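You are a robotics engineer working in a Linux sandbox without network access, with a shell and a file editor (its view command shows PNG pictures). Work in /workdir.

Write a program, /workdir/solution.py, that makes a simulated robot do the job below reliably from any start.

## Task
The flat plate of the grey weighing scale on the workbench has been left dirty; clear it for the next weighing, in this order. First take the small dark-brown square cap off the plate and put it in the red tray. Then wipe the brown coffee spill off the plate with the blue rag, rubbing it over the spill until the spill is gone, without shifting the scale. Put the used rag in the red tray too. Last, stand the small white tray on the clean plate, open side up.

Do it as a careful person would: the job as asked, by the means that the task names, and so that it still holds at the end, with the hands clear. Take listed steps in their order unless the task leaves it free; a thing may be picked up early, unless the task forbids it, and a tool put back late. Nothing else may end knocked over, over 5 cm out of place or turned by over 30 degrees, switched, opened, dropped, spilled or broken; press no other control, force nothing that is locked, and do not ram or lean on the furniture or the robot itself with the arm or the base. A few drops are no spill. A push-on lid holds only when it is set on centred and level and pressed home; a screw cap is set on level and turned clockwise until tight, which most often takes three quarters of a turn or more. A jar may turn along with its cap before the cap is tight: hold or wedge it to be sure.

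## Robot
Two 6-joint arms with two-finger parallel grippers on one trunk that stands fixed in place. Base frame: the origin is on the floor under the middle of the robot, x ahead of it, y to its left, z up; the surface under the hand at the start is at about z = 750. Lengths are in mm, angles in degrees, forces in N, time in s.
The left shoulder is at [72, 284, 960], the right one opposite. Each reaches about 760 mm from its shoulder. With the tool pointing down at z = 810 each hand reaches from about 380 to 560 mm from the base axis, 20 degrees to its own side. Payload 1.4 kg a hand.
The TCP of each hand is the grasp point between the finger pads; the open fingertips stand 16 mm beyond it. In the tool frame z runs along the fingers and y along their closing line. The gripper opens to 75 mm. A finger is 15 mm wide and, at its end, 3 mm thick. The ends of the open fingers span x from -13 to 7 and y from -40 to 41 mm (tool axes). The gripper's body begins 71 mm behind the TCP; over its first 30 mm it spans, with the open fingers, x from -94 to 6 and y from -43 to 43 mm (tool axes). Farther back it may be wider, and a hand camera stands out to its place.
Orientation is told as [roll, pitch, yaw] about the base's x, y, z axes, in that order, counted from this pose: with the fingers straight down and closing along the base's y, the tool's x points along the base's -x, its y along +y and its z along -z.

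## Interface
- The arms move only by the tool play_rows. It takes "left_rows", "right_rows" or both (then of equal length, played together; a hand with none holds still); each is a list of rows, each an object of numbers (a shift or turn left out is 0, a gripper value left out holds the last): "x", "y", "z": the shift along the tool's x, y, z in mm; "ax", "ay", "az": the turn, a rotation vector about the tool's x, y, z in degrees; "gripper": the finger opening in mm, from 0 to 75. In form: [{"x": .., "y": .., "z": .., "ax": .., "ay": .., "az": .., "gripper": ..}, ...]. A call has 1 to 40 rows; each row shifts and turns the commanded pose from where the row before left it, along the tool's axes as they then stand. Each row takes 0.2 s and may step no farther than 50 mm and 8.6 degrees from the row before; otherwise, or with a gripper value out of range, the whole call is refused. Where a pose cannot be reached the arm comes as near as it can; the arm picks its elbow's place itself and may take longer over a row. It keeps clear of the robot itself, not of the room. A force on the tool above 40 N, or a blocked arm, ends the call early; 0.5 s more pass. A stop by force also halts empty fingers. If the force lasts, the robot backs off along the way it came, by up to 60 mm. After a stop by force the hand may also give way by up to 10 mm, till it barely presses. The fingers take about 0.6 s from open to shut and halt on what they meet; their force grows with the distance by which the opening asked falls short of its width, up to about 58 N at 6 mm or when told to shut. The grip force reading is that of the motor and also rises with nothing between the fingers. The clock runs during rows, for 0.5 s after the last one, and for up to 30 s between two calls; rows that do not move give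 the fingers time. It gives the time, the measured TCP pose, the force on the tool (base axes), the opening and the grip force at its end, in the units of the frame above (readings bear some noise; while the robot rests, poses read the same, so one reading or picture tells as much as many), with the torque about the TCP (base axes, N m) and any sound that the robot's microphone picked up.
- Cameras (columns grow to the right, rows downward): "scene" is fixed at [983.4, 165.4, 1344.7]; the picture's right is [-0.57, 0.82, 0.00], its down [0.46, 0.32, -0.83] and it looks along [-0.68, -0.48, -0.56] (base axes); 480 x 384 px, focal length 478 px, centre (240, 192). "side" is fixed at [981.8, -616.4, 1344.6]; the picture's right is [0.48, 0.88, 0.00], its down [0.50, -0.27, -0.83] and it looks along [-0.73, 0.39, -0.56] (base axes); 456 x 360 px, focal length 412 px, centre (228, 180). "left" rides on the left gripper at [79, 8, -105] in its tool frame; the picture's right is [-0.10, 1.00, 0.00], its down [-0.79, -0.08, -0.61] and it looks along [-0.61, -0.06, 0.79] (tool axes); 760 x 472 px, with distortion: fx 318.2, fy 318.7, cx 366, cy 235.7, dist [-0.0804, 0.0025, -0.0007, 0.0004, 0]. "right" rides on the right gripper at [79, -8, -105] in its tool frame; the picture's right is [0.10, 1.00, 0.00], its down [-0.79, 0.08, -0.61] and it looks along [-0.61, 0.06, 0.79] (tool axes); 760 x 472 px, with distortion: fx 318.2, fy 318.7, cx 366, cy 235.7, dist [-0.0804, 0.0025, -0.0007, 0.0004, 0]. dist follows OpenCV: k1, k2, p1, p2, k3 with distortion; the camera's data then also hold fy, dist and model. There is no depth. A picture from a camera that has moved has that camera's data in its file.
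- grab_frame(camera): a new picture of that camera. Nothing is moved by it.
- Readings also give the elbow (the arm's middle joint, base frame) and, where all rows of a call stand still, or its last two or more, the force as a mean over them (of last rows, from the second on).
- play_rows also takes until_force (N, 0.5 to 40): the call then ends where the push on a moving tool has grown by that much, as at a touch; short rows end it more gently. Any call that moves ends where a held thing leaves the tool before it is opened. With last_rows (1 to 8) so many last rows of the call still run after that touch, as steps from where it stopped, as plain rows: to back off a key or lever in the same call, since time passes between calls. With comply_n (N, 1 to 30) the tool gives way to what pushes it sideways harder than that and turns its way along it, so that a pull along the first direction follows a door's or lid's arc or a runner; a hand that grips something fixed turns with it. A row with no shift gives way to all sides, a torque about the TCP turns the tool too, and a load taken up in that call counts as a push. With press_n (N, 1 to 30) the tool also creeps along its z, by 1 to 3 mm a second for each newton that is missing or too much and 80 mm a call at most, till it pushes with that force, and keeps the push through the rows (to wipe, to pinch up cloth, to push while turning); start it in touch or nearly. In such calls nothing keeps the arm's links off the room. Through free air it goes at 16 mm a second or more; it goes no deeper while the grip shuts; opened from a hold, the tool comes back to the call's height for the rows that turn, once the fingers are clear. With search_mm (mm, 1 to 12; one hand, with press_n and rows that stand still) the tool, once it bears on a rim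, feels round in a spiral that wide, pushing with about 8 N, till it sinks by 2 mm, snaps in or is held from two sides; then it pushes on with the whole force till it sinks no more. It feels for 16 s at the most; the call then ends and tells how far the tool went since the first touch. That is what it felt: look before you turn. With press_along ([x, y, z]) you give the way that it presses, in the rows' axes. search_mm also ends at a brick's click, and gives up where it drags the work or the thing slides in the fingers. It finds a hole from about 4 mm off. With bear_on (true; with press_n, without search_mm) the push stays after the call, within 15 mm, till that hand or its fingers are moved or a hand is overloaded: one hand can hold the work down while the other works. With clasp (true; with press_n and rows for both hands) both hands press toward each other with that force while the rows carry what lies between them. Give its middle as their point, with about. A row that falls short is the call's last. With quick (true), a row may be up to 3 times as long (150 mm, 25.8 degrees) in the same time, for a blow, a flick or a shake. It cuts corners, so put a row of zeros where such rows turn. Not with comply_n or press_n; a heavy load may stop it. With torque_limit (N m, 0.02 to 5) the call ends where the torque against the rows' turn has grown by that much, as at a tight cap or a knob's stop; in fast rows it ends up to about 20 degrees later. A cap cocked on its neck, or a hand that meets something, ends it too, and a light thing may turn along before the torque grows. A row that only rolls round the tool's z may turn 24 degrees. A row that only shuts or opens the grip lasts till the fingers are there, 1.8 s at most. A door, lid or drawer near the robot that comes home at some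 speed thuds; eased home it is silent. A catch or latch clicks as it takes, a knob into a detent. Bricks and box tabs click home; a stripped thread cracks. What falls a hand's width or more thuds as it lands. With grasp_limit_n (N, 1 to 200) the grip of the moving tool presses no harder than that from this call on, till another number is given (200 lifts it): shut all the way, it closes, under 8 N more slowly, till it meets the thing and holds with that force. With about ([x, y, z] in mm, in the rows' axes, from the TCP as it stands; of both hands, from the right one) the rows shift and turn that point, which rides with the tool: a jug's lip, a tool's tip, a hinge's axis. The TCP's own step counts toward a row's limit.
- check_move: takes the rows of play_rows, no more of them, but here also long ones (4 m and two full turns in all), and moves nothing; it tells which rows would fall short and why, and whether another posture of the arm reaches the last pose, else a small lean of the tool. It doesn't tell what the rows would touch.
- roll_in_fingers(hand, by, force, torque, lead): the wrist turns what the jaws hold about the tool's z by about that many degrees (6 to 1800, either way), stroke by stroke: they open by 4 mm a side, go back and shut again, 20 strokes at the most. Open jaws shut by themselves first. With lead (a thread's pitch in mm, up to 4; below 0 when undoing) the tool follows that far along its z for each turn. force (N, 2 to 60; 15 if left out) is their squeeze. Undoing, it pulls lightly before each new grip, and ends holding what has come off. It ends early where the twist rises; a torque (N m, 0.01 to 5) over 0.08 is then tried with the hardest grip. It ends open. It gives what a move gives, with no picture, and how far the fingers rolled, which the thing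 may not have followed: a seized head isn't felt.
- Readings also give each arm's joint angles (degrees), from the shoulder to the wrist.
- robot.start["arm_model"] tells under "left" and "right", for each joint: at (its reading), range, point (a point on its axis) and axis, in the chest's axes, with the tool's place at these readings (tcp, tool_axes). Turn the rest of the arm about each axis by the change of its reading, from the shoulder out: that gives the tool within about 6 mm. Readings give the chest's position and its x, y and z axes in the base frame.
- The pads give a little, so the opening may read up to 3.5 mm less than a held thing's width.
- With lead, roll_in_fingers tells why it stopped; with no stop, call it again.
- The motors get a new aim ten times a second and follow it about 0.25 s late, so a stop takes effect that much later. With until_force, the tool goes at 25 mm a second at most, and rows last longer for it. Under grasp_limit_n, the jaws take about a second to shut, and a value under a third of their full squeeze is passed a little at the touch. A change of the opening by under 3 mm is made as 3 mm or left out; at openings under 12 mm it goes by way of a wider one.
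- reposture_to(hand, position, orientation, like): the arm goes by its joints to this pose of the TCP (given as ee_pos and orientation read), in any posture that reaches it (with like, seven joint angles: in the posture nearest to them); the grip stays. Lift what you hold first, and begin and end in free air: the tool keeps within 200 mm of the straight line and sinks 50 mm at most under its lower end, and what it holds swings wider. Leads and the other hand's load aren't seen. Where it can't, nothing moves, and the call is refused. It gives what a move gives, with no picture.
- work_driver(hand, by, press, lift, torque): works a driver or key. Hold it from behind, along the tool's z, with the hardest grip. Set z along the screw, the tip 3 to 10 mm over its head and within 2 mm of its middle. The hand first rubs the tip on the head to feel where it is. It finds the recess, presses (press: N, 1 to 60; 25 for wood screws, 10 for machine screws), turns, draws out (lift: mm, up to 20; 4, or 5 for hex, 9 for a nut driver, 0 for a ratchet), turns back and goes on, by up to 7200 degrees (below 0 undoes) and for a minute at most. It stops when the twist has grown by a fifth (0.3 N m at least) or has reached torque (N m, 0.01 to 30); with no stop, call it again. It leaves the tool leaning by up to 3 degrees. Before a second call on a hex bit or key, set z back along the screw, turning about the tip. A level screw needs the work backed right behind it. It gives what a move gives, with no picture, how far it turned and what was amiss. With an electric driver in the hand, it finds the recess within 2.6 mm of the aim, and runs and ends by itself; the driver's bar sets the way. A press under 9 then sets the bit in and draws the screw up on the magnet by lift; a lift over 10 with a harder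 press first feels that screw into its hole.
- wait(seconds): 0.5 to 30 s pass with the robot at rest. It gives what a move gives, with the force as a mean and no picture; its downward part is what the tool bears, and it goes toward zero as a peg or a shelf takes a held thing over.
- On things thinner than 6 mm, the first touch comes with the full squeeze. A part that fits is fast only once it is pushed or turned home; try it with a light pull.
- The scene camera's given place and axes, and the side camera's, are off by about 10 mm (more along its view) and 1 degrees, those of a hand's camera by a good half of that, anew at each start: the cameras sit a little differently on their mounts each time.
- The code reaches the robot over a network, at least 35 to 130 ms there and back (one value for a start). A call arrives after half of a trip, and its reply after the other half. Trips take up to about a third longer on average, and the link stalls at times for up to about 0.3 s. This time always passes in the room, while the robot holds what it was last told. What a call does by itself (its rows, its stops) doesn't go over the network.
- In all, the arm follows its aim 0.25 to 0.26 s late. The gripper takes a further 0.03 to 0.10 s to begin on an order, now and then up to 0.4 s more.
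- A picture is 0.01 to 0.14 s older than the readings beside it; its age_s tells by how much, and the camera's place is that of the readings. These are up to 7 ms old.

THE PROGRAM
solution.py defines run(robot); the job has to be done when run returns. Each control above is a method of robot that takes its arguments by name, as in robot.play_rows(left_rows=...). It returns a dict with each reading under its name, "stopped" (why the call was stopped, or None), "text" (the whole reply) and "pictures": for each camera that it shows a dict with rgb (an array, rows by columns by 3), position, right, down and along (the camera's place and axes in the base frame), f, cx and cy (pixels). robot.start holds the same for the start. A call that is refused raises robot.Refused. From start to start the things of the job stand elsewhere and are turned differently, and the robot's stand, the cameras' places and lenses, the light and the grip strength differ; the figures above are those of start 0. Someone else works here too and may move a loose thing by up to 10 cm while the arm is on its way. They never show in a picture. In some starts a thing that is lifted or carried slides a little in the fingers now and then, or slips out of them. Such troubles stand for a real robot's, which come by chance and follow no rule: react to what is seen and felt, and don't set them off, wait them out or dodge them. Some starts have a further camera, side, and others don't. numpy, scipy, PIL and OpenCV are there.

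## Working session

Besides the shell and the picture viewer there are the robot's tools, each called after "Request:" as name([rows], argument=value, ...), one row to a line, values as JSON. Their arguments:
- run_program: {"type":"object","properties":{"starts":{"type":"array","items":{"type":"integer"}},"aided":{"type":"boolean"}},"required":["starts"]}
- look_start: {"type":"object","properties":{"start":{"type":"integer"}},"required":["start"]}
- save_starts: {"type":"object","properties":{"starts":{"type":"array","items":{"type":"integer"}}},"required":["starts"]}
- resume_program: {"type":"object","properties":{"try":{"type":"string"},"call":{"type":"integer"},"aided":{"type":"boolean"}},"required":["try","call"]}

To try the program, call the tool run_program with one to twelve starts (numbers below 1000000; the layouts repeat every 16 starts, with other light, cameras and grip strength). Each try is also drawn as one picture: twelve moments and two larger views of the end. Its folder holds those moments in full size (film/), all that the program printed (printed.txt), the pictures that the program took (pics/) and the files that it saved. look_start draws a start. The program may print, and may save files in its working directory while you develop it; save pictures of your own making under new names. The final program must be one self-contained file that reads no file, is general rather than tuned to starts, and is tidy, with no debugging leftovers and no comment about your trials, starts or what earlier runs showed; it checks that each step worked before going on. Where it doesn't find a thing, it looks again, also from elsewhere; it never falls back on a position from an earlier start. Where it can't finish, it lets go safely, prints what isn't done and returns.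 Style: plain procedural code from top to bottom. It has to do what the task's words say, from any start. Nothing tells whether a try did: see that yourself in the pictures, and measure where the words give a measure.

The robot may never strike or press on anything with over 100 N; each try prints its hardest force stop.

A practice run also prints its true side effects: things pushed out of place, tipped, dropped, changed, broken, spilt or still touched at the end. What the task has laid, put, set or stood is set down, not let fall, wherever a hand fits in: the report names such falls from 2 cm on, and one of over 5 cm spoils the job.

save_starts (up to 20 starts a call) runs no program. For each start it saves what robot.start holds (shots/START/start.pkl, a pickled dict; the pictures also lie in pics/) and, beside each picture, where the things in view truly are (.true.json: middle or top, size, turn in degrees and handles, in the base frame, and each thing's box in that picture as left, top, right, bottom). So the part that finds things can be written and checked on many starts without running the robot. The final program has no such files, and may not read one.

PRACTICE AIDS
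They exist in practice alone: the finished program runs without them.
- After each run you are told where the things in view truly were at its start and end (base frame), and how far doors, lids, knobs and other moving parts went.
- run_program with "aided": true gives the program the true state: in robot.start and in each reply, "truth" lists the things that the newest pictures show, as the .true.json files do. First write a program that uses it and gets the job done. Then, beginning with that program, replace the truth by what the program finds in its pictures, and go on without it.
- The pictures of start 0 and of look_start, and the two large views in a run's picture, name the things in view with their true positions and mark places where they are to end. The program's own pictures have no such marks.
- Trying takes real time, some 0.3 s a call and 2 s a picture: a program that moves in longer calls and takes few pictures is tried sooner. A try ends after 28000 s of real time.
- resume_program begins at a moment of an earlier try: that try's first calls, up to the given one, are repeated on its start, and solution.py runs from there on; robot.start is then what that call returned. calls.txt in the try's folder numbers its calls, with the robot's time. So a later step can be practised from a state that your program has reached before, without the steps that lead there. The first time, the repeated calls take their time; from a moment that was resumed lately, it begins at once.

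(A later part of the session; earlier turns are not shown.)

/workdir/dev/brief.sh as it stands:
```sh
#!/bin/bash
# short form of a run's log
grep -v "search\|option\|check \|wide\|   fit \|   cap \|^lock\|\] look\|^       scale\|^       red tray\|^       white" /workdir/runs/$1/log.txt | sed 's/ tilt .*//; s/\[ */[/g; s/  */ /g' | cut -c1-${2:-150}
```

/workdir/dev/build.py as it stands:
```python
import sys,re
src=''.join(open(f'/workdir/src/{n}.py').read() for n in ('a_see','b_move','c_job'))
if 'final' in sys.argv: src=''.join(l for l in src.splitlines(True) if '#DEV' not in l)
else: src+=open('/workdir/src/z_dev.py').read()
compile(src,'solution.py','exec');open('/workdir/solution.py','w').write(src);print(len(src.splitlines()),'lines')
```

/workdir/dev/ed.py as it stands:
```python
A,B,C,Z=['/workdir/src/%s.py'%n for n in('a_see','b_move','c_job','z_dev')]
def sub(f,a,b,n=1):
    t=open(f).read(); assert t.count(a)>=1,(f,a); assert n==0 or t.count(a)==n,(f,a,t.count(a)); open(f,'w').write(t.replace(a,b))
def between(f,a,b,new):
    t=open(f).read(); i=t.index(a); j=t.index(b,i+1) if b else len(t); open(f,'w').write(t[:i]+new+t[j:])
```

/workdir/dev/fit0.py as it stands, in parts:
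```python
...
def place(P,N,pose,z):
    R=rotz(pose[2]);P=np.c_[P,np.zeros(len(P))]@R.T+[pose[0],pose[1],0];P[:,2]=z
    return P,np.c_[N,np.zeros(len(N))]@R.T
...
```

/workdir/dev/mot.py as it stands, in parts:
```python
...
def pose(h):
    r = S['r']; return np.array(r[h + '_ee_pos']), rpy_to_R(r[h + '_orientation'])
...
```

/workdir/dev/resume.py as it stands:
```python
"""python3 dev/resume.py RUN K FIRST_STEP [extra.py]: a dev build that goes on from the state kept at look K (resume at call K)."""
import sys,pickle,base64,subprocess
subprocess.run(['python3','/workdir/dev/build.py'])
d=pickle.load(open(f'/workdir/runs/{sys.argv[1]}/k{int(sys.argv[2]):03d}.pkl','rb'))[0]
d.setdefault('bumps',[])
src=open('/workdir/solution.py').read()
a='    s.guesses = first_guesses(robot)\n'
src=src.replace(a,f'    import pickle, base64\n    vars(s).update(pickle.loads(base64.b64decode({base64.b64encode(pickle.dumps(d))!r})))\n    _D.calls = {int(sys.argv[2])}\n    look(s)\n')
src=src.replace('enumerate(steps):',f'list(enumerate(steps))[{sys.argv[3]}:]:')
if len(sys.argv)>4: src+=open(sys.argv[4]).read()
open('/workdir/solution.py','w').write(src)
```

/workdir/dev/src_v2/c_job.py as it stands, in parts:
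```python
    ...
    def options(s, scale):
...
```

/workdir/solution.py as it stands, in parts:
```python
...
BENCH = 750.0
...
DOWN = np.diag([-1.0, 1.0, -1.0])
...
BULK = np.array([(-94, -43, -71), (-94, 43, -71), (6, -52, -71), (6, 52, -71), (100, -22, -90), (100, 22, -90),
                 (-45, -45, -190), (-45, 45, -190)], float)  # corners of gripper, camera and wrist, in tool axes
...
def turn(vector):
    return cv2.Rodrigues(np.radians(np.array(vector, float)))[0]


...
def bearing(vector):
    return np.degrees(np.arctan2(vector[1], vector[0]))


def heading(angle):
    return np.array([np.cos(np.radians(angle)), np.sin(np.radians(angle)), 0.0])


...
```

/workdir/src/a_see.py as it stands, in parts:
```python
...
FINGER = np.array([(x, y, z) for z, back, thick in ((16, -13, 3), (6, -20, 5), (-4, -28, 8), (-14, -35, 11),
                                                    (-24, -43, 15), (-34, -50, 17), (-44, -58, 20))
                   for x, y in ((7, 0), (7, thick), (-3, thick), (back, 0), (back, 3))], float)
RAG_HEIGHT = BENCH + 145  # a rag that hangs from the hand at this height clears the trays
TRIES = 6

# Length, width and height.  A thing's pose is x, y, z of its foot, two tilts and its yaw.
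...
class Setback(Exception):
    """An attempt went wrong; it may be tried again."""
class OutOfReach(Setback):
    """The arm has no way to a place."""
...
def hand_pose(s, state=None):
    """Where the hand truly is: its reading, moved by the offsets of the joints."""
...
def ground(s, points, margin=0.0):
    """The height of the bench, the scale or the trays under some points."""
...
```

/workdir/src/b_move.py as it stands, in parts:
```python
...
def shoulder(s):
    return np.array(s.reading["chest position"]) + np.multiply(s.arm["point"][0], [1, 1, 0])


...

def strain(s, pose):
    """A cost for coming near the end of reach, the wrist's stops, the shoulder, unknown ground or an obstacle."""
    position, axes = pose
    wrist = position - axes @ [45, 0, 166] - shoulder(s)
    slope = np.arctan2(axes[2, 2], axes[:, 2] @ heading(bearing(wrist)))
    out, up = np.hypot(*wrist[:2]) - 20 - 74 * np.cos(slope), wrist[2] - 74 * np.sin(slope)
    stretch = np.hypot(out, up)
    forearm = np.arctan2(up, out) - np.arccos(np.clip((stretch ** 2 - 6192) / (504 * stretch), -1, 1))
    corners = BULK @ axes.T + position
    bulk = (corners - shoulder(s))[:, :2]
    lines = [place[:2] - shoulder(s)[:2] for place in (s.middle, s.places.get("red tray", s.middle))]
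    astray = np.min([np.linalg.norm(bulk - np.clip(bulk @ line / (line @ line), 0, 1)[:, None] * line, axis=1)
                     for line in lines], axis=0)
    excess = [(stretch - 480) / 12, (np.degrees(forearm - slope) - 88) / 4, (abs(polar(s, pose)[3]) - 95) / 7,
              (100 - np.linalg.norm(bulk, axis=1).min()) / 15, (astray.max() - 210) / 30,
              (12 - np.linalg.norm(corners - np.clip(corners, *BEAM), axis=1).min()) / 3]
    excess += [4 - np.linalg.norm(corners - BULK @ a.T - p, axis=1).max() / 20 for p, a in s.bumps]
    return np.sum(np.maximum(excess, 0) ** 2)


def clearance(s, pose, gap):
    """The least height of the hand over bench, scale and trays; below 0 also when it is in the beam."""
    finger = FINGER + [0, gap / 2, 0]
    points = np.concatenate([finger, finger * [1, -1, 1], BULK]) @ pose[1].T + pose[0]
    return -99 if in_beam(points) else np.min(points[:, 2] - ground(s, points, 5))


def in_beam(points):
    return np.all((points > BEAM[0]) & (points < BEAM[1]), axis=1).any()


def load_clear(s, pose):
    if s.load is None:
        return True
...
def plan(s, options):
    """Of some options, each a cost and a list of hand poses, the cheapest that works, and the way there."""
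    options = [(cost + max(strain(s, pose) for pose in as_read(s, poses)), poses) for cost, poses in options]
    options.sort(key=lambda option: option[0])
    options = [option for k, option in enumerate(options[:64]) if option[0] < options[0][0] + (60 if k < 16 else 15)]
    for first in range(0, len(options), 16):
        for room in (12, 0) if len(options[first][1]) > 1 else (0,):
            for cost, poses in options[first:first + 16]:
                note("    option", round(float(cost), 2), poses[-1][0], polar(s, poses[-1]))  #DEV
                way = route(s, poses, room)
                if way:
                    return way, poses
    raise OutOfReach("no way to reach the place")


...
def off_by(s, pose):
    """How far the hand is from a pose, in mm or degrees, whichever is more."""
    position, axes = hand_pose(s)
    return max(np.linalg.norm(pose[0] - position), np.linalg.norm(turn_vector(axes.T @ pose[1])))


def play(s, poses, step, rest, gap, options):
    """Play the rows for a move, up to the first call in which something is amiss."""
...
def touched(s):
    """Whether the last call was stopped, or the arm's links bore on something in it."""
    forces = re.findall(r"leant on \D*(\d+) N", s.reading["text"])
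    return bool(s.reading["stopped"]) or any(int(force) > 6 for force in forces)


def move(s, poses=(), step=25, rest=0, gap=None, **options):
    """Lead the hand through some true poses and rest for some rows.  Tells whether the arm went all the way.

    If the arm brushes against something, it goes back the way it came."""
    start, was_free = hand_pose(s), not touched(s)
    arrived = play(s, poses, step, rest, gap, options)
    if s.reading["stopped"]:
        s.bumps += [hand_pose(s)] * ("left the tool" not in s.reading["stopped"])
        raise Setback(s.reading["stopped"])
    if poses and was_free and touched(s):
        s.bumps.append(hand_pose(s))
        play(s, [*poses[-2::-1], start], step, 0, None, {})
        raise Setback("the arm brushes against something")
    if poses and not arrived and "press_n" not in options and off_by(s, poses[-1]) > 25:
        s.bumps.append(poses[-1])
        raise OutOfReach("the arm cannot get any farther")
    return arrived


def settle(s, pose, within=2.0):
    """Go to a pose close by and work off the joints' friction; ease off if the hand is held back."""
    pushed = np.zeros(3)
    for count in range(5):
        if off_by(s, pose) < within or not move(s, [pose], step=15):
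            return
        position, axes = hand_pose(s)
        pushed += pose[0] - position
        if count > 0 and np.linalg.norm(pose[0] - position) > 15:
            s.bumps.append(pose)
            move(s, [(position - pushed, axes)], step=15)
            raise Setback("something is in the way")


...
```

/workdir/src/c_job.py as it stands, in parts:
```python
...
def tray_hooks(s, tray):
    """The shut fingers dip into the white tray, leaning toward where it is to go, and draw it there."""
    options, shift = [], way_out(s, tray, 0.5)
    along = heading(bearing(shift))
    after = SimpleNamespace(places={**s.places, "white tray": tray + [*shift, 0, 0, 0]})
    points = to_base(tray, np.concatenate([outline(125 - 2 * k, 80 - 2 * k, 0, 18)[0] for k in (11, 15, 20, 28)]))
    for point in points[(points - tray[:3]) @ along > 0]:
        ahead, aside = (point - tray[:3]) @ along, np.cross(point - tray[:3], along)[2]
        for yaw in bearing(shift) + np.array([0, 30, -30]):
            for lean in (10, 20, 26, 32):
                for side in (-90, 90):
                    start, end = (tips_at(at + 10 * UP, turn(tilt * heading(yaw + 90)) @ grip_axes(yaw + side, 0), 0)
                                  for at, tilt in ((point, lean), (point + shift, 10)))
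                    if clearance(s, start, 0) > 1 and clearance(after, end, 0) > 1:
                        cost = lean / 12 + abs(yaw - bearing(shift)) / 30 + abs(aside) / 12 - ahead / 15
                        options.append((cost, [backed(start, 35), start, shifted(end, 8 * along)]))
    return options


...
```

Request:
resume_program(try="024_start97", call=168, aided=true)

```text
start 97: the program ran to its end; ended at 302 s after 63 calls; force stops 13, the hardest at 95 N; side effects: board is still touched; picture: runs/030_start97/film.png
truly, at the start (base frame, mm): square bottle cap middle [205.0, 300.0, 781.0], turned 61.0 degrees; reject tray middle [247.0, 124.0, 767.0], turned -48.0 degrees; cleaning rag middle [375.0, 245.0, 751.0], its own corners [[261.0, 242.0, 751.0], [374.0, 134.0, 751.0], [485.0, 245.0, 753.0], [371.0, 354.0, 751.0]], 100% lying open; weighing tray middle [55.0, 501.0, 760.0], turned -7.0 degrees; kitchen scale pan top [204.0, 345.0, 768.0], turned -45.0 degrees; kitchen scale middle [191.0, 332.0, 759.0], turned -45.0 degrees; kitchen scale tare button middle [169.0, 233.0, 769.0], slid to -0.0 (shut 0.0, open 2.0); middle press air lever middle [145.0, 614.0, 794.0], turned to 0.0 degrees (shut 90.0, open 0.0); right press trigger middle [583.0, 192.0, 785.0], slid to -0.0 (shut 0.0, open 3.0); wand stem middle [483.0, 574.0, 763.0], turned 20.0 degrees; wand stem middle [458.0, 616.0, 763.0], turned -68.0 degrees; parts tray middle [488.0, 615.0, 762.0], turned -48.0 degrees
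truly, at the end (base frame, mm): square bottle cap middle [223.0, 99.0, 767.0], turned 138.0 degrees; reject tray middle [247.0, 124.0, 767.0], turned -48.0 degrees; cleaning rag middle [248.0, 127.0, 772.0], its own corners [[223.0, 124.0, 755.0], [236.0, 83.0, 755.0], [298.0, 94.0, 755.0], [241.0, 178.0, 755.0]], 30% lying open; weighing tray middle [10.0, 414.0, 760.0], turned -4.0 degrees; kitchen scale pan top [204.0, 345.0, 768.0], turned -45.0 degrees; middle press air lever middle [145.0, 614.0, 794.0], turned to 0.0 degrees (shut 90.0, open 0.0); kitchen scale middle [191.0, 332.0, 759.0], turned -45.0 degrees; kitchen scale tare button middle [169.0, 233.0, 769.0], slid to -0.0 (shut 0.0, open 2.0); cardboard sheet middle [-129.0, 893.0, 885.0], turned -52.0 degrees; cardboard sheet middle [-130.0, 895.0, 878.0], turned -51.0 degrees; cardboard sheet middle [-134.0, 895.0, 892.0], turned -53.0 degrees
truly, parts that move: kitchen scale tare button slides from 0 (shut) to 2 (open) mm: -0 at the start, -0 to -0 on the way, -0 at the end; middle press air lever turns from 90 (shut) to 0 (open) degrees: 0 at the start, 0 to 0 on the way, 0 at the end; right press trigger slides from 0 (shut) to 3 (open) mm: -0 at the start, -0 to -0 on the way, -0 at the end; middle press trigger slides from 0 (shut) to 3 (open) mm: -0 at the start, -0 to -0 on the way, -0 at the end
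 while trying to stand the white tray on the plate: the arm brushes against something
Setback while trying to stand the white tray on the plate: stopped in row 3 (left hand): the force on the tool passed its limit at 40 N (the readings are from after the stop); the commanded pose is now the measured one
Setback while trying to stand the white tray on the plate: the arm brushes against something
While drawing back: stopped in row 3 (left hand): the force on the tool passed its limit at 44 N (the readings are from after the stop); the commanded pose is now the measured one
While drawing back: stopped in row 3 (left hand): the force on the tool passed its limit at 45 N (the readings are from after the stop); the commanded pose is now the measured one
While drawing back: stopped in row 4 (left hand): the force on the tool passed its limit at 58 N (the readings are from after the stop); the commanded pose is now the measured one
Setback while trying to stand the white tray on the plate: stopped in row 4 (left hand): the force on the tool passed its limit at 46 N (the readings are from after the stop); the commanded pose is now the measured one
While drawing back: stopped in row 3 (left hand): the force on the tool passed its limit at 53 N (the readings are from after the stop); the commanded pose is now the measured one
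While drawing back: stopped in row 4 (left hand): the force on the tool passed its limit at 63 N (the readings are from after the stop); the commanded pose is now the measured one
While drawing back: stopped in row 3 (left hand): the force on the tool passed its limit at 50 N (the readings are from after the stop); the commanded pose is now the measured one
Setback while trying to stand the white tray on the plate: stopped in row 5 (left hand): the force on the tool passed its limit at 57 N (the readings are from after the stop); the commanded pose is now the measured one
While drawing back: stopped in row 3 (left hand): the force on the tool passed its limit at 46 N (the readings are from after the stop); the commanded pose is now the measured one
While drawing back: stopped in row 4 (left hand): the force on the tool passed its limit at 95 N (the readings are from after the stop); the commanded pose is now the measured one
While drawing back: stopped in row 4 (left hand): the force on the tool passed its limit at 78 N (the readings are from after the stop); the commanded pose is now the measured one
Not done: stand the white tray on the plate
```

```bash
cd /workdir && dev/brief.sh 030_start97 260 | sed "s/'hardest press[^']*'//; s/'stops so far[^']*'//; s/the commanded pose is now.*one//" | head -50; ls runs/030_start97/v*
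```

```text
===== stand the white tray on the plate
 [171] 237.5 move [123.9 468.1 888.2] [90.9 0.7 -18.8 -0.1] off F [1.2, 1.7, 1.8] gap 30.2 0.0 
 [174] 241.6 move [121.6 483.1 869.7] [32.8 1.2 -4.2 -0. ] off [-1.1 4.8 1.3] F [1.7, 0.6, -0.2] gap 30.2 0.2 
 [175] 244.6 move [116.6 508. 852.7] [-26.7 0.5 8.1 0. ] off [-1.7 -0. 0.9] F [-1.8, -1.5, -0.7] gap 30.2 0.0 
 [176] 247.5 move [104.8 525.2 834.8] [-87.6 -0.2 21.8 -0. ] off [2.7 2.7 1.5] F [1.3, 3.4, -2.2] gap 30.2 0.0 
 approach white tray 95.58739951620532
 [180] 250.9 move [105.8 525.8 835.7] [-87.9 0.2 21.9 0. ] off F [0.4, 2.8, -0.3] gap 0.0 43.2 
 [186] 255.1 move [54.1 511. 824.2] [-31.1 13.4 13.4 1.6] off [-0.9 -3.3 -1.4] F [1.6, 1.5, -0.3] gap 0.0 42.9 
 [187] 258.1 move [34.9 470.7 817.4] [29.4 23.8 9.9 2.1] off [-23.6 7.9 -7.6] F [17.2, -7.7, 6.7] gap 0.0 43.4 ['the left forearm leant on something, up to 7 N']
 [188] 261.1 move [27.3 518.1 816.6] [-34.5 19. 13.5 2.3] off [26.9 -7.1 7.5] F [0.2, 2.4, -2.2] gap 0.0 42.7 ['the left forearm leant on something, up to 10 N']
!!!!! the arm brushes against something
 [189] 262.4 move [50.3 522. 862.6] [-29. 18.7 13.6 2.2] off [-1.6 0.1 4.6] F [-0.7, 1.5, -1.8] gap 0.0 42.9 
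 [190] 263.6 move [50.6 522.3 863.3] [-28.9 18.7 13.6 2.2] off F [-1.4, 0.7, -1.4] gap 74.9 0.0 
===== stand the white tray on the plate
 [192] 265.6 move [51.5 521.5 863.4] [-28.6 18.6 13.7 2.3] off F [0.2, 1.1, -1.4] gap 30.0 0.0 
 [196] 268.9 move [51.6 521.4 863.5] [-28.6 18.7 13.7 2.3] off F [0.6, 0.6, -1.3] gap 0.5 0.0 
 [202] 273.6 move [48.1 502.5 841.8] [25.8 20.7 5.5 1. ] off [-24.4 -16.5 -12.7] F [15.5, -1.8, 13.1] gap 0.0 42.8 
 [203] 274.6 move [50. 491.1 842.4] [29.6 21.4 8.1 1.5] off [-40.5 -33.4 -39.1] F [0.3, 0.4, -0.9] gap 0.0 0.0 stopped in row 3 (left hand): the force on the tool passed its limit at 40 N (the readings are from after the stop); the commanded pose is now the me
!!!!! stopped in row 3 (left hand): the force on the tool passed its limit at 40 N (the readings are from after the stop); 
 [204] 275.8 move [48.9 493.8 841.2] [29.9 21.5 7.2 1.4] off F [0.4, -0.5, -0.5] gap 74.4 0.0 []
===== stand the white tray on the plate
 [206] 277.7 move [50. 492.4 839.1] [29.7 21.6 7.5 1.4] off F [1.8, -0.3, -1.0] gap 30.0 0.1 []
 [210] 281.2 move [53.1 491.8 839.4] [30.4 20.8 8.2 1.5] off F [0.2, -0.8, -1.2] gap 0.0 5.2 []
 [215] 284.9 move [-4.2 477.6 811.4] [60.8 28. -3.6 -0.9] off [6.9 -21.4 -8.1] F [3.6, -1.7, 7.7] gap 0.0 5.0 ['the left forearm leant on something, up to 10 N', ]
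 [216] 287.3 move [4.6 472.7 813.8] [32.2 28.5 2.9 0.7] off [48.5 19. 25.8] F [-0.1, 3.5, 5.4] gap 0.0 0.0 stopped in row 9 (left hand): the force on the tool passed its limit at 44 N (the readings are from after the stop); the commanded pose is now the measur
!!!!! the arm brushes against something
 [217] 288.5 move [4. 472.7 813.8] [33.2 28.6 2.5 0.7] off [15.2 21.8 48.2] F [-0.1, -1.9, -1.9] gap 0.0 0.1 stopped in row 3 (left hand): the force on the tool passed its limit at 44 N (the readings are from after the stop); the commanded pose is now the meas
 [218] 289.6 move [4.6 472.8 813.8] [33.6 28.5 2.7 0.7] off [14. 22. 48.2] F [-1.0, -3.3, -3.0] gap 0.0 0.0 stopped in row 3 (left hand): the force on the tool passed its limit at 45 N (the readings are from after the stop); the commanded pose is now the measu
 [219] 290.8 move [5.4 472.9 814. ] [34.3 28.4 2.8 0.7] off [13.6 21.9 48.1] F [-0.5, -3.9, -3.9] gap 0.0 0.1 stopped in row 4 (left hand): the force on the tool passed its limit at 58 N (the readings are from after the stop); the commanded pose is now the mea
===== stand the white tray on the plate
 [222] 293.2 move [0.3 468. 822.1] [25.9 31. 4.6 1.3] off [132.1 32.6 27.7] F [-3.2, -5.0, -4.0] gap 0.0 0.1 stopped in row 4 (left hand): the force on the tool passed its limit at 46 N (the readings are from after the stop); the commanded pose is now the meas
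!!!!! stopped in row 4 (left hand): the force on the tool passed its limit at 46 N (the readings are from after the stop); 
 [223] 294.4 move [0.4 467.8 822.2] [26.1 30.9 4.6 1.3] off [16.5 23.5 46.9] F [-1.1, -3.9, -4.0] gap 0.0 0.0 stopped in row 3 (left hand): the force on the tool passed its limit at 53 N (the readings are from after the stop); the commanded pose is now the mea
 [224] 295.6 move [1.4 467.9 822. ] [27. 30.7 4.7 1.3] off [15.5 23.2 47.2] F [-1.7, -3.1, -3.4] gap 0.0 0.0 stopped in row 4 (left hand): the force on the tool passed its limit at 63 N (the readings are from after the stop); the commanded pose is now the meas
 [225] 296.7 move [1.9 467.8 822. ] [27.4 30.6 4.7 1.3] off [15.6 23.5 47.1] F [-1.1, -3.4, -3.6] gap 0.0 0.1 stopped in row 3 (left hand): the force on the tool passed its limit at 50 N (the readings are from after the stop); the commanded pose is now the mea
===== stand the white tray on the plate
 [228] 298.9 move [-7.8 466.8 824. ] [20.1 32.8 3.8 1.1] off [135.5 35.6 26.8] F [-2.9, -2.8, -1.8] gap 0.0 0.0 stopped in row 5 (left hand): the force on the tool passed its limit at 57 N (the readings are from after the stop); the commanded pose is now the m
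!!!!! stopped in row 5 (left hand): the force on the tool passed its limit at 57 N (the readings are from after the stop); 
 [229] 300.0 move [-7.7 466.6 824.1] [20.4 32.8 3.9 1.2] off [19.4 23. 46. ] F [-1.7, -3.4, -3.0] gap 0.0 0.1 stopped in row 3 (left hand): the force on the tool passed its limit at 46 N (the readings are from after the stop); the commanded pose is now the mea
 [230] 301.2 move [-6.7 467.8 822.9] [21.6 32.3 3.5 1. ] off [18.3 21.7 47.3] F [-0.5, -3.0, -2.3] gap 0.0 0.0 stopped in row 4 (left hand): the force on the tool passed its limit at 95 N (the readings are from after the stop); the commanded pose is now the me
 [231] 302.4 move [-5.4 468.7 821.7] [23.3 32. 3.1 0.9] off [17.7 21.7 47.6] F [-0.7, -3.0, -1.5] gap 0.0 0.0 stopped in row 4 (left hand): the force on the tool passed its limit at 78 N (the readings are from after the stop); the commanded pose is now the mea
runs/030_start97/v169.jpg
runs/030_start97/v170.jpg
runs/030_start97/v172.jpg
runs/030_start97/v177.jpg
runs/030_start97/v181.jpg
runs/030_start97/v191.jpg
runs/030_start97/v193.jpg
runs/030_start97/v197.jpg
runs/030_start97/v205.jpg
runs/030_start97/v207.jpg
runs/030_start97/v211.jpg
```

View /workdir/runs/030_start97/film.png

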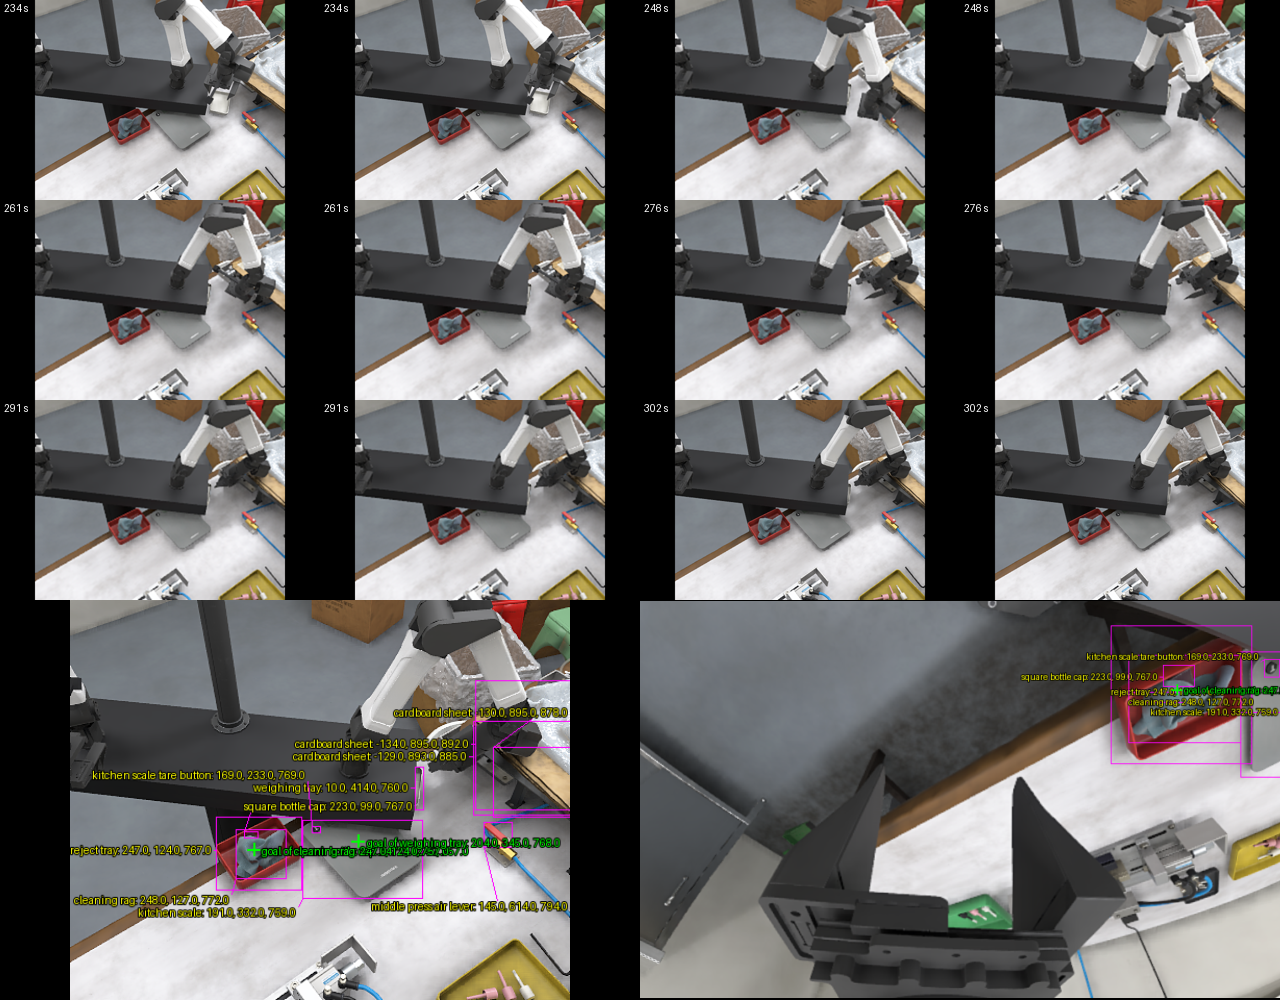

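```bash
cd /workdir && python3 dev/build.py final && cat > dev/t6.py <<'E'
import sys,re,glob,os
sys.path.insert(0,'/workdir')
import numpy as np
from solution import *
np.set_printoptions(precision=0,suppress=True,linewidth=200)
for f in sorted(glob.glob('runs/0[12]*/log.txt')+glob.glob('runs/03*/log.txt')):
    st=int(f.split('start')[1].split('/')[0]); lay=st%16
    sh=np.array([72,284.]) if lay==1 else np.array([72,-284.])
    sc=np.array([191,332.]) if lay==1 else np.array([400 if lay==2 else 450,-320.])
    rt=np.array([247,124.]) if lay==1 else sc+[-180,85]
    out=-heading(-45)[:2] if lay==1 else np.array([1,0.])
    best=[]
    for l in open(f):
        m=re.match(r'\s*\[(\d+)\] \S+ move \[([^\]]*)\] \[([^\]]*)\]',l)
        if not m: continue
        p=np.array(m[2].split(),float); t=np.array(m[3].split(),float)
        if (p[1]>0)!=(lay==1): continue
        a=turn([0,0,bearing(p[:2]-sh)+t[0]])@turn(t[1:])@DOWN
        c=BULK@a.T+p; b=c[:,:2]-sh
        ast=np.min([np.linalg.norm(b-np.clip(b@L/(L@L),0,1)[:,None]*L,axis=1) for L in (sc-sh,rt-sh)],axis=0)
        d=np.linalg.norm(c[:,:2]-sc,axis=1)*(ast>210)*(c[:,2]<BENCH+200)
        k=d.argmax(); 
        best.append((d[k],int(m[1]),k,c[k,2],(c[k,:2]-sc)@out,'leant' in l or 'stopped' in l))
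    if best:
        b=max(best); print(f[5:-8].ljust(12),lay,'max %.0f call %d corner %d z %.0f out %.0f'%b[:5], [ (x[1],round(x[0]),int(x[2]),round(x[3])) for x in best if x[5]][:5])
E
python3 dev/t6.py | awk '$4>270 || /\(/' 
```

```text
1434 lines
010_start1   1 max 323 call 337 corner 5 z 942 out -278 [(210, 0, 0, 962)]
010_start15  15 max 273 call 152 corner 1 z 885 out 213 []
012_start1   1 max 273 call 143 corner 0 z 915 out -212 []
013_start1   1 max 297 call 70 corner 0 z 886 out -243 []
015_start10  10 max 323 call 110 corner 1 z 935 out -138 [(157, 268, 0, 931)]
015_start12  12 max 325 call 140 corner 1 z 934 out -132 []
015_start7   7 max 316 call 120 corner 1 z 933 out -121 []
016_start17  1 max 313 call 62 corner 1 z 914 out -290 []
016_start27  11 max 314 call 132 corner 1 z 933 out -112 []
017_start49  1 max 375 call 361 corner 0 z 909 out 372 [(361, 375, 0, 909)]
017_start65  1 max 385 call 148 corner 0 z 939 out -385 []
018_start49  1 max 322 call 145 corner 1 z 937 out 321 []
019_start33  1 max 306 call 106 corner 1 z 911 out -285 []
019_start81  1 max 421 call 153 corner 1 z 936 out -403 [(200, 277, 5, 940)]
020_start81  1 max 288 call 223 corner 5 z 896 out 274 []
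021_start17  1 max 308 call 109 corner 1 z 914 out -286 []
021_start18  2 max 0 call 180 corner 0 z 910 out -105 [(177, 0, 0, 854)]
023_start1   1 max 311 call 26 corner 0 z 934 out -297 []
024_start33  1 max 422 call 155 corner 1 z 935 out -403 []
024_start65  1 max 309 call 70 corner 1 z 884 out -286 []
024_start97  1 max 421 call 138 corner 1 z 935 out -402 []
027_start97  1 max 291 call 178 corner 1 z 910 out 235 []
029_start97  1 max 377 call 581 corner 0 z 902 out 377 [(234, 337, 1, 892), (313, 310, 0, 865), (314, 311, 0, 864), (315, 312, 0, 862), (316, 312, 0, 859)]
030_start97  1 max 358 call 215 corner 0 z 859 out 357 [(187, 315, 1, 884), (188, 328, 1, 875), (203, 317, 1, 911), (215, 358, 0, 859), (216, 337, 0, 851)]
```

```bash
cd /workdir && python3 - <<'E'
import sys; sys.path.insert(0,'dev')
from ed import *
between(B,'def move(s, poses=()','def settle(s','''def move(s, poses=(), step=25, rest=0, gap=None, **options):
    """Lead the hand through some true poses and rest for some rows.  Tells whether the arm went all the way.

    If the arm meets something, it goes back the way it came, and moves warily from then on."""
    start, was_free, travels = hand_pose(s), not touched(s), len(poses) > 0 and "press_n" not in options
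    wary = {"until_force": 25}
    arrived = play(s, poses, step, rest, gap, wary if travels and s.bumps else options)
    stopped = s.reading["stopped"]
    if stopped and "left the tool" in stopped:
        raise Setback(stopped)
    if stopped or (was_free and touched(s)):
        s.bumps.append(hand_pose(s))
        if travels and was_free:
            passed = poses[:np.argmin([off_by(s, pose) for pose in poses])]
            play(s, [*passed[::-1], start], step, 0, None, wary)
        raise Setback(stopped or "the arm brushes against something")
    if travels and not arrived and off_by(s, poses[-1]) > 25:
        s.bumps.append(poses[-1])
        raise OutOfReach("the arm cannot get any farther")
    return arrived


''')
sub(B,'''    bulk = (corners - shoulder(s))[:, :2]
    lines = [place[:2] - shoulder(s)[:2] for place in (s.middle, s.places.get("red tray", s.middle))]
    astray = np.min([np.linalg.norm(bulk - np.clip(bulk @ line / (line @ line), 0, 1)[:, None] * line, axis=1)
                     for line in lines], axis=0)
''','')
sub(B,'''(100 - np.linalg.norm(bulk, axis=1).min()) / 15, (astray.max() - 210) / 30,''','''(100 - np.linalg.norm((corners - shoulder(s))[:, :2], axis=1).min()) / 15, astray(s, corners).max() / 30,''')
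sub(B,'''def strain(s, pose):''','''def astray(s, points):
    """How far some points lie outside the lanes from the shoulder to the scale and the red tray."""
    points = (points - shoulder(s))[:, :2]
    lanes = [place[:2] - shoulder(s)[:2] for place in (s.middle, s.places.get("red tray", s.middle))]
    return np.min([np.linalg.norm(points - np.clip(points @ lane / (lane @ lane), 0, 1)[:, None] * lane, axis=1)
                   for lane in lanes], axis=0) - 210


def strain(s, pose):''')
between(B,'def clearance(s','def in_beam','''def clearance(s, pose, gap):
    """The least height of the hand over bench, scale and trays.

    It is far below 0 in the beam, and low down away from the work, where anything may stand."""
    finger, corners = FINGER + [0, gap / 2, 0], BULK @ pose[1].T + pose[0]
    points = np.concatenate([np.r_[finger, finger * [1, -1, 1]] @ pose[1].T + pose[0], corners])
    away = (astray(s, corners) > 0) & (np.linalg.norm((corners - s.middle)[:, :2], axis=1) > WORK_RADIUS)
    if in_beam(points) or np.any(corners[away, 2] < BENCH + 172):
        return -99
    return np.min(points[:, 2] - ground(s, points, 5))


''')
sub(A,'''TRIES = 6
''','''WORK_RADIUS = 295  # the bench round the scale is free this far
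TRIES = 6
''')
sub(B,'''    options = [option for k, option in enumerate(options[:64]) if option[0] < options[0][0] + (60 if k < 16 else 15)]
''','''    options = [option for k, option in enumerate(options[:64]) if option[0] < (90 if k < 16 else options[0][0] + 15)]
''')
sub(C,'''SimpleNamespace(places={**s.places, "white tray": tray + [*shift, 0, 0, 0]})''','''SimpleNamespace(**{**vars(s), "places": {**s.places, "white tray": tray + [*shift, 0, 0, 0]}})''')
E
grep -n "s.middle =" src/*.py; python3 dev/resume.py 024_start97 168 3
```

```text
src/c_job.py:31:    s.middle = aside
src/c_job.py:49:            s.middle = s.guesses.get("scale", spot)[:3]
src/c_job.py:57:                s.middle = find_scale(s)[:3]
1546 lines
```

```bash
cd /workdir && python3 - <<'E'
import sys; sys.path.insert(0,'dev')
from ed import *
sub(B,'''    options.sort(key=lambda option: option[0])
    options = [option for k, option in enumerate(options[:64]) if option[0] < (90 if k < 16 else options[0][0] + 15)]
''','''    options = sorted([option for option in options if option[0] < 90], key=lambda option: option[0])
    options = options[:16] + [option for option in options[16:64] if option[0] < options[0][0] + 15]
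''')
E
python3 dev/resume.py 024_start97 168 3
```

```text
1546 lines
```

Request:
resume_program(try="024_start97", call=168, aided=true)

```text
start 97: the program ran to its end; ended at 348 s after 80 calls; force stops 0; side effects: none; picture: runs/031_start97/film.png
truly, at the start (base frame, mm): square bottle cap middle [205.0, 300.0, 781.0], turned 61.0 degrees; reject tray middle [247.0, 124.0, 767.0], turned -48.0 degrees; cleaning rag middle [375.0, 245.0, 751.0], its own corners [[261.0, 242.0, 751.0], [374.0, 134.0, 751.0], [485.0, 245.0, 753.0], [371.0, 354.0, 751.0]], 100% lying open; weighing tray middle [55.0, 501.0, 760.0], turned -7.0 degrees; kitchen scale pan top [204.0, 345.0, 768.0], turned -45.0 degrees; kitchen scale middle [191.0, 332.0, 759.0], turned -45.0 degrees; kitchen scale tare button middle [169.0, 233.0, 769.0], slid to -0.0 (shut 0.0, open 2.0); middle press air lever middle [145.0, 614.0, 794.0], turned to 0.0 degrees (shut 90.0, open 0.0); right press trigger middle [583.0, 192.0, 785.0], slid to -0.0 (shut 0.0, open 3.0); wand stem middle [483.0, 574.0, 763.0], turned 20.0 degrees; wand stem middle [458.0, 616.0, 763.0], turned -68.0 degrees; parts tray middle [488.0, 615.0, 762.0], turned -48.0 degrees
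truly, at the end (base frame, mm): square bottle cap middle [223.0, 99.0, 767.0], turned 138.0 degrees; reject tray middle [247.0, 124.0, 767.0], turned -48.0 degrees; cleaning rag middle [248.0, 127.0, 772.0], its own corners [[223.0, 124.0, 755.0], [236.0, 83.0, 755.0], [298.0, 94.0, 755.0], [241.0, 178.0, 755.0]], 30% lying open; weighing tray middle [10.0, 414.0, 760.0], turned -4.0 degrees; kitchen scale pan top [204.0, 345.0, 768.0], turned -45.0 degrees; middle press air lever middle [145.0, 614.0, 794.0], turned to 0.0 degrees (shut 90.0, open 0.0); staking pin middle [-189.0, 628.0, 796.0], slid to -0.0 (shut 0.0, open 6.0); kitchen scale middle [191.0, 332.0, 759.0], turned -45.0 degrees; kitchen scale tare button middle [169.0, 233.0, 769.0], slid to -0.0 (shut 0.0, open 2.0); middle press trigger middle [-262.0, 650.0, 785.0], slid to -0.0 (shut 0.0, open 3.0); staking pin middle [-283.0, 723.0, 796.0], slid to -0.0 (shut 0.0, open 6.0); cardboard sheet middle [-107.0, 866.0, 892.0], turned -45.0 degrees; cardboard sheet middle [-108.0, 868.0, 885.0], turned -45.0 degrees; cardboard sheet middle [-110.0, 869.0, 878.0], turned -45.0 degrees; plastic bag middle [-127.0, 878.0, 912.0]
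truly, parts that move: kitchen scale tare button slides from 0 (shut) to 2 (open) mm: -0 at the start, -0 to -0 on the way, -0 at the end; middle press air lever turns from 90 (shut) to 0 (open) degrees: 0 at the start, 0 to 0 on the way, 0 at the end; right press trigger slides from 0 (shut) to 3 (open) mm: -0 at the start, -0 to -0 on the way, -0 at the end; middle press trigger slides from 0 (shut) to 3 (open) mm: -0 at the start, -0 to -0 on the way, -0 at the end; staking pin slides from 0 (shut) to 6 (open) mm: -0 at the start, -0 to -0 on the way, -0 at the end
Setback while trying to stand the white tray on the plate: no way to reach the place
Setback while trying to stand the white tray on the plate: no way to reach the place
Setback while trying to stand the white tray on the plate: no way to reach the place
Setback while trying to stand the white tray on the plate: no way to reach the place
Setback while trying to stand the white tray on the plate: no way to reach the place
Not done: stand the white tray on the plate
```

```bash
cd /workdir && dev/brief.sh 031_start97 260 | sed "s/'hardest press[^']*'//; s/'stops so far[^']*'//; s/the commanded pose is now.*one//" | head -70; ls runs/031_start97/v*
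```

```text
===== stand the white tray on the plate
 [171] 237.6 move [123.9 468.1 888.2] [90.9 0.7 -18.8 -0.1] off F [1.2, 1.7, 1.8] gap 30.2 0.0 
 [174] 241.6 move [121.6 483.1 869.7] [32.8 1.2 -4.3 -0. ] off [-1.1 4.8 1.3] F [1.7, 0.6, -0.2] gap 30.2 0.2 
 [175] 244.6 move [116.5 508.6 853. ] [-26.7 0.6 7.9 0. ] off [-1.5 -0.6 0.6] F [-1.5, -0.7, -0.4] gap 30.2 0.0 
 [176] 247.5 move [105.2 524.4 834.6] [-87.5 -0.3 21.8 -0.1] off [2.3 3.5 1.7] F [1.7, 2.8, -0.4] gap 30.2 0.0 
 [179] 250.8 move [104.3 460.6 926.8] [-54.6 0.1 15.9 0. ] off [-2.1 0.3 3.2] F [0.1, 0.1, -1.6] gap 30.2 0.1 
 [182] 254.0 move [185. 492.5 934.9] [-61.8 0.1 13.4 0. ] off [1.1 1.1 -4.9] F [-3.3, -2.4, -0.4] gap 30.2 0.1 
 [183] 254.8 move [186.3 493.9 930.6] [-63. 0. 15.3 0. ] off [-0.2 -0.3 -0.6] F [-3.1, -1.1, -0.4] gap 30.2 0.0 
 [186] 258.2 move [116.9 435. 892. ] [-57.3 -0.3 0.8 -0. ] off [-2.4 -2.7 -2. ] F [2.5, 3.2, 1.3] gap 30.2 0.1 
 [189] 261.6 move [209.6 518.1 889.7] [-87.4 0.7 13.7 0.1] off [3.2 1.9 0.3] F [-2.8, -0.4, 0.0] gap 30.2 0.0 
 [192] 265.8 move [103.1 483. 889.5] [-67.7 1.1 5.8 0.1] off [-1.6 -3.3 0.7] F [1.8, -2.0, -1.4] gap 30.2 0.1 
 [193] 267.2 move [64.4 447.4 888.4] [-57.7 0.1 0.3 0. ] off [1.2 -3.2 1.6] F [3.1, 1.5, 0.2] gap 30.2 0.1 
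 [196] 269.7 move [21.2 459.8 928.1] [-87.2 0.3 14.8 0. ] off [0.2 6.7 1.9] F [-0.5, -1.9, -0.8] gap 30.2 0.1 
 [197] 270.5 move [21.1 465.5 929.3] [-87.2 0.2 15.1 0. ] off [0.3 1. 0.7] F [1.0, -4.3, -1.4] gap 30.2 0.0 
 [200] 274.9 move [25.7 464.7 930.7] [-28.9 0.6 5.5 0. ] off [-0.7 -2.1 -1.2] F [2.2, -1.9, -1.6] gap 30.2 0.1 
 [201] 277.9 move [27.9 464.8 931.6] [29.5 -1. -8. 0.1] off [0.9 -5.1 -1.8] F [-1.9, 3.7, 2.6] gap 30.2 0.1 
 [202] 280.8 move [30.2 457.6 928.4] [87.2 -1.3 -20. 0.2] off [2.2 -1. 1.6] F [-1.9, -1.9, -3.2] gap 30.2 0.1 
 approach white tray 114.29989231283831
 [204] 284.3 move [30.6 456.2 926.8] [87.5 -0.8 -20.1 0.1] off F [0.5, -0.5, -1.1] gap 0.0 42.9 
!!!!! no way to reach the place
 [206] 286.7 move [31.2 456.2 927.2] [87.4 -0.9 -20.1 0.2] off F [-0.1, 0.0, -1.1] gap 74.9 0.0 
===== stand the white tray on the plate
 [208] 288.6 move [31.6 455.6 926.9] [87.5 -0.8 -20. 0.1] off F [-0.8, -0.7, -0.4] gap 30.0 0.0 
 [210] 292.0 move [31.8 455.4 926.7] [87.6 -0.8 -20. 0.1] off F [-0.8, -1.8, -0.6] gap 0.5 0.0 
!!!!! no way to reach the place
 [212] 294.1 move [32.4 455.1 926.4] [87.7 -0.7 -20. 0.1] off F [-0.1, -1.8, -2.1] gap 74.9 0.1 
===== stand the white tray on the plate
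 [214] 296.0 move [32.6 454.7 926. ] [87.8 -0.6 -19.9 0.1] off F [0.3, -2.4, -1.2] gap 29.5 0.1 
 [216] 299.4 move [32.7 454.8 926.5] [87.8 -0.7 -19.9 0.1] off F [-0.6, -2.0, -1.8] gap 0.0 20.6 
!!!!! no way to reach the place
 [218] 301.4 move [33.1 454.7 926.6] [87.8 -0.7 -19.9 0.1] off F [1.4, -1.9, -0.7] gap 74.9 0.0 
===== stand the white tray on the plate
 [221] 305.9 move [161.5 424.3 946. ] [28.9 2. -19.5 -0.3] off [1.9 0.5 -0.1] F [0.2, 2.2, 1.2] gap 74.9 0.1 
 [222] 309.7 move [233.8 310. 960.1] [-29.8 1.3 -20.3 -0.2] off [-2.1 -1.7 1.9] F [-2.1, 1.8, -3.0] gap 74.9 0.1 
 [223] 311.9 move [224.4 238.3 969. ] [-58. 0. -20. -0.] off [0.7 -1.8 1. ] F [-1.2, 1.1, -3.1] gap 74.9 0.1 
 [227] 319.4 move [242.6 211.9 925.3] [-2.2 0.1 -7.9 -0. ] off [1.9 -0.3 -1. ] F [-4.1, 2.7, -1.9] gap 74.9 0.1 
 [228] 321.4 move [255.5 187.7 892. ] [41.9 0.2 -0.6 -0. ] off [-0.8 1.2 -2. ] F [-2.6, 0.3, 0.0] gap 74.9 0.2 
 [232] 326.5 move [277.8 310. 898.2] [13.2 1. 2.3 0. ] off [-0.1 -1. 2. ] F [-2.2, -2.3, 0.3] gap 74.9 0.0 
 [233] 328.7 move [226.8 419.3 910.7] [-18.7 0.8 7. 0. ] off [0.7 -1.3 -1.4] F [-0.4, -1.3, -0.8] gap 74.9 0.1 
 [234] 330.8 move [132.2 480.8 919. ] [-49.4 0.6 10.9 0.1] off [-0.2 -2.9 -0.4] F [2.9, 0.4, -0.1] gap 74.9 0.1 
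 [235] 333.0 move [23.5 476.2 929.6] [-80.7 0.1 15.1 0. ] off [3.1 -0.3 -1.9] F [3.2, 2.7, 1.2] gap 74.9 0.0 
 [236] 333.8 move [2.5 466.1 930.9] [-87.4 -0.2 15.1 -0. ] off [0.3 0.2 -0.9] F [1.9, 2.5, 0.5] gap 74.9 0.1 
 [238] 336.0 move [1.3 465.1 930.6] [-87.6 -0.2 15.4 -0. ] off F [0.8, -0.1, 0.6] gap 30.0 0.0 
 [240] 339.2 move [1.5 465.1 930.5] [-87.6 -0.2 15.4 -0. ] off F [0.5, 2.2, 1.0] gap 0.0 0.1 
!!!!! no way to reach the place
 [242] 341.3 move [1.6 464.7 930.2] [-87.5 -0.2 15.3 -0. ] off F [1.7, 1.4, -0.3] gap 74.9 0.0 
===== stand the white tray on the plate
 [244] 343.1 move [1.6 464.5 930. ] [-87.4 -0.2 15.3 -0. ] off F [0.1, 2.1, -0.1] gap 30.2 0.1 
 [246] 346.3 move [1.5 464.4 930. ] [-87.5 -0.2 15.2 -0. ] off F [0.1, 1.2, -0.1] gap 1.0 0.0 
!!!!! no way to reach the place
 [248] 348.3 move [1.8 464.4 930. ] [-87.5 -0.2 15.3 -0. ] off F [-0.2, 1.3, 0.7] gap 74.4 0.0 
runs/031_start97/v169.jpg
runs/031_start97/v170.jpg
runs/031_start97/v172.jpg
runs/031_start97/v177.jpg
runs/031_start97/v180.jpg
runs/031_start97/v184.jpg
runs/031_start97/v187.jpg
runs/031_start97/v190.jpg
runs/031_start97/v194.jpg
runs/031_start97/v198.jpg
runs/031_start97/v203.jpg
runs/031_start97/v205.jpg
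runs/031_start97/v207.jpg
runs/031_start97/v209.jpg
runs/031_start97/v211.jpg
runs/031_start97/v213.jpg
runs/031_start97/v215.jpg
runs/031_start97/v217.jpg
runs/031_start97/v225.jpg
runs/031_start97/v229.jpg
runs/031_start97/v230.jpg
runs/031_start97/v237.jpg
runs/031_start97/v239.jpg
runs/031_start97/v241.jpg
runs/031_start97/v243.jpg
runs/031_start97/v245.jpg
runs/031_start97/v247.jpg
```

```bash
cd /workdir
python3 dev/resume.py 017_start49 140 3
```

```text
1546 lines
```

Request:
resume_program(try="017_start49", call=140, aided=true)

```text
start 49: the program ran to its end; ended at 365 s after 118 calls; force stops 0; side effects: none; picture: runs/032_start49/film.png
truly, at the start (base frame, mm): square bottle cap middle [205.0, 300.0, 781.0], turned 61.0 degrees; reject tray middle [247.0, 124.0, 767.0], turned -48.0 degrees; cleaning rag middle [375.0, 245.0, 751.0], its own corners [[261.0, 242.0, 751.0], [374.0, 134.0, 751.0], [485.0, 245.0, 753.0], [371.0, 354.0, 751.0]], 100% lying open; weighing tray middle [55.0, 501.0, 760.0], turned -7.0 degrees; kitchen scale pan top [204.0, 345.0, 768.0], turned -45.0 degrees; kitchen scale middle [191.0, 332.0, 759.0], turned -45.0 degrees; kitchen scale tare button middle [169.0, 233.0, 769.0], slid to -0.0 (shut 0.0, open 2.0); middle press air lever middle [145.0, 614.0, 794.0], turned to 0.0 degrees (shut 90.0, open 0.0); wand stem middle [483.0, 574.0, 763.0], turned 20.0 degrees; wand stem middle [458.0, 616.0, 763.0], turned -68.0 degrees; staking pin middle [563.0, 265.0, 796.0], slid to -0.0 (shut 0.0, open 6.0); parts tray middle [488.0, 615.0, 762.0], turned -48.0 degrees; wand stem middle [452.0, 645.0, 763.0], turned -61.0 degrees; wand stem middle [514.0, 631.0, 763.0], turned 39.0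 degrees; hex key middle [375.0, 714.0, 752.0], turned 35.0 degrees; right press trigger middle [583.0, 192.0, 785.0], slid to -0.0 (shut 0.0, open 3.0)
truly, at the end (base frame, mm): square bottle cap middle [224.0, 105.0, 767.0], turned 131.0 degrees; reject tray middle [247.0, 124.0, 767.0], turned -48.0 degrees; cleaning rag middle [257.0, 136.0, 767.0], its own corners [[244.0, 183.0, 755.0], [256.0, 91.0, 756.0], [318.0, 120.0, 756.0], [272.0, 167.0, 755.0]], 30% lying open; weighing tray middle [28.0, 506.0, 760.0], turned -7.0 degrees; kitchen scale pan top [204.0, 345.0, 768.0], turned -45.0 degrees; middle press air lever middle [145.0, 614.0, 794.0], turned to 0.0 degrees (shut 90.0, open 0.0); kitchen scale middle [191.0, 332.0, 759.0], turned -45.0 degrees; kitchen scale tare button middle [169.0, 233.0, 769.0], slid to -0.0 (shut 0.0, open 2.0); hex key middle [375.0, 714.0, 752.0], turned 35.0 degrees; wand stem middle [458.0, 616.0, 763.0], turned -68.0 degrees; wand stem middle [483.0, 574.0, 763.0], turned 20.0 degrees; wand stem middle [452.0, 645.0, 763.0], turned -61.0 degrees; parts tray middle [488.0, 615.0, 762.0], turned -48.0 degrees; wand stem middle [-160.0, 866.0, 905.0], turned -170.0 degrees; wand stem middle [-142.0, 882.0, 905.0], turned -137.0 degrees; cardboard sheet middle [-120.0, 885.0, 885.0], turned -46.0 degrees
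truly, parts that move: kitchen scale tare button slides from 0 (shut) to 2 (open) mm: -0 at the start, -0 to -0 on the way, -0 at the end; middle press air lever turns from 90 (shut) to 0 (open) degrees: 0 at the start, 0 to 0 on the way, 0 at the end; staking pin slides from 0 (shut) to 6 (open) mm: -0 at the start, -0 to -0 on the way, -0 at the end; right press trigger slides from 0 (shut) to 3 (open) mm: -0 at the start, -0 to -0 on the way, -0 at the end; middle press trigger slides from 0 (shut) to 3 (open) mm: -0 at the start, -0 to -0 on the way, -0 at the end
Setback while trying to stand the white tray on the plate: no way to reach the place
Setback while trying to stand the white tray on the plate: no way to reach the place
Setback while trying to stand the white tray on the plate: no way to reach the place
Setback while trying to stand the white tray on the plate: the arm brushes against something
While drawing back: the arm cannot get any farther
Setback while trying to stand the white tray on the plate: no way to reach the place
Not done: stand the white tray on the plate
```

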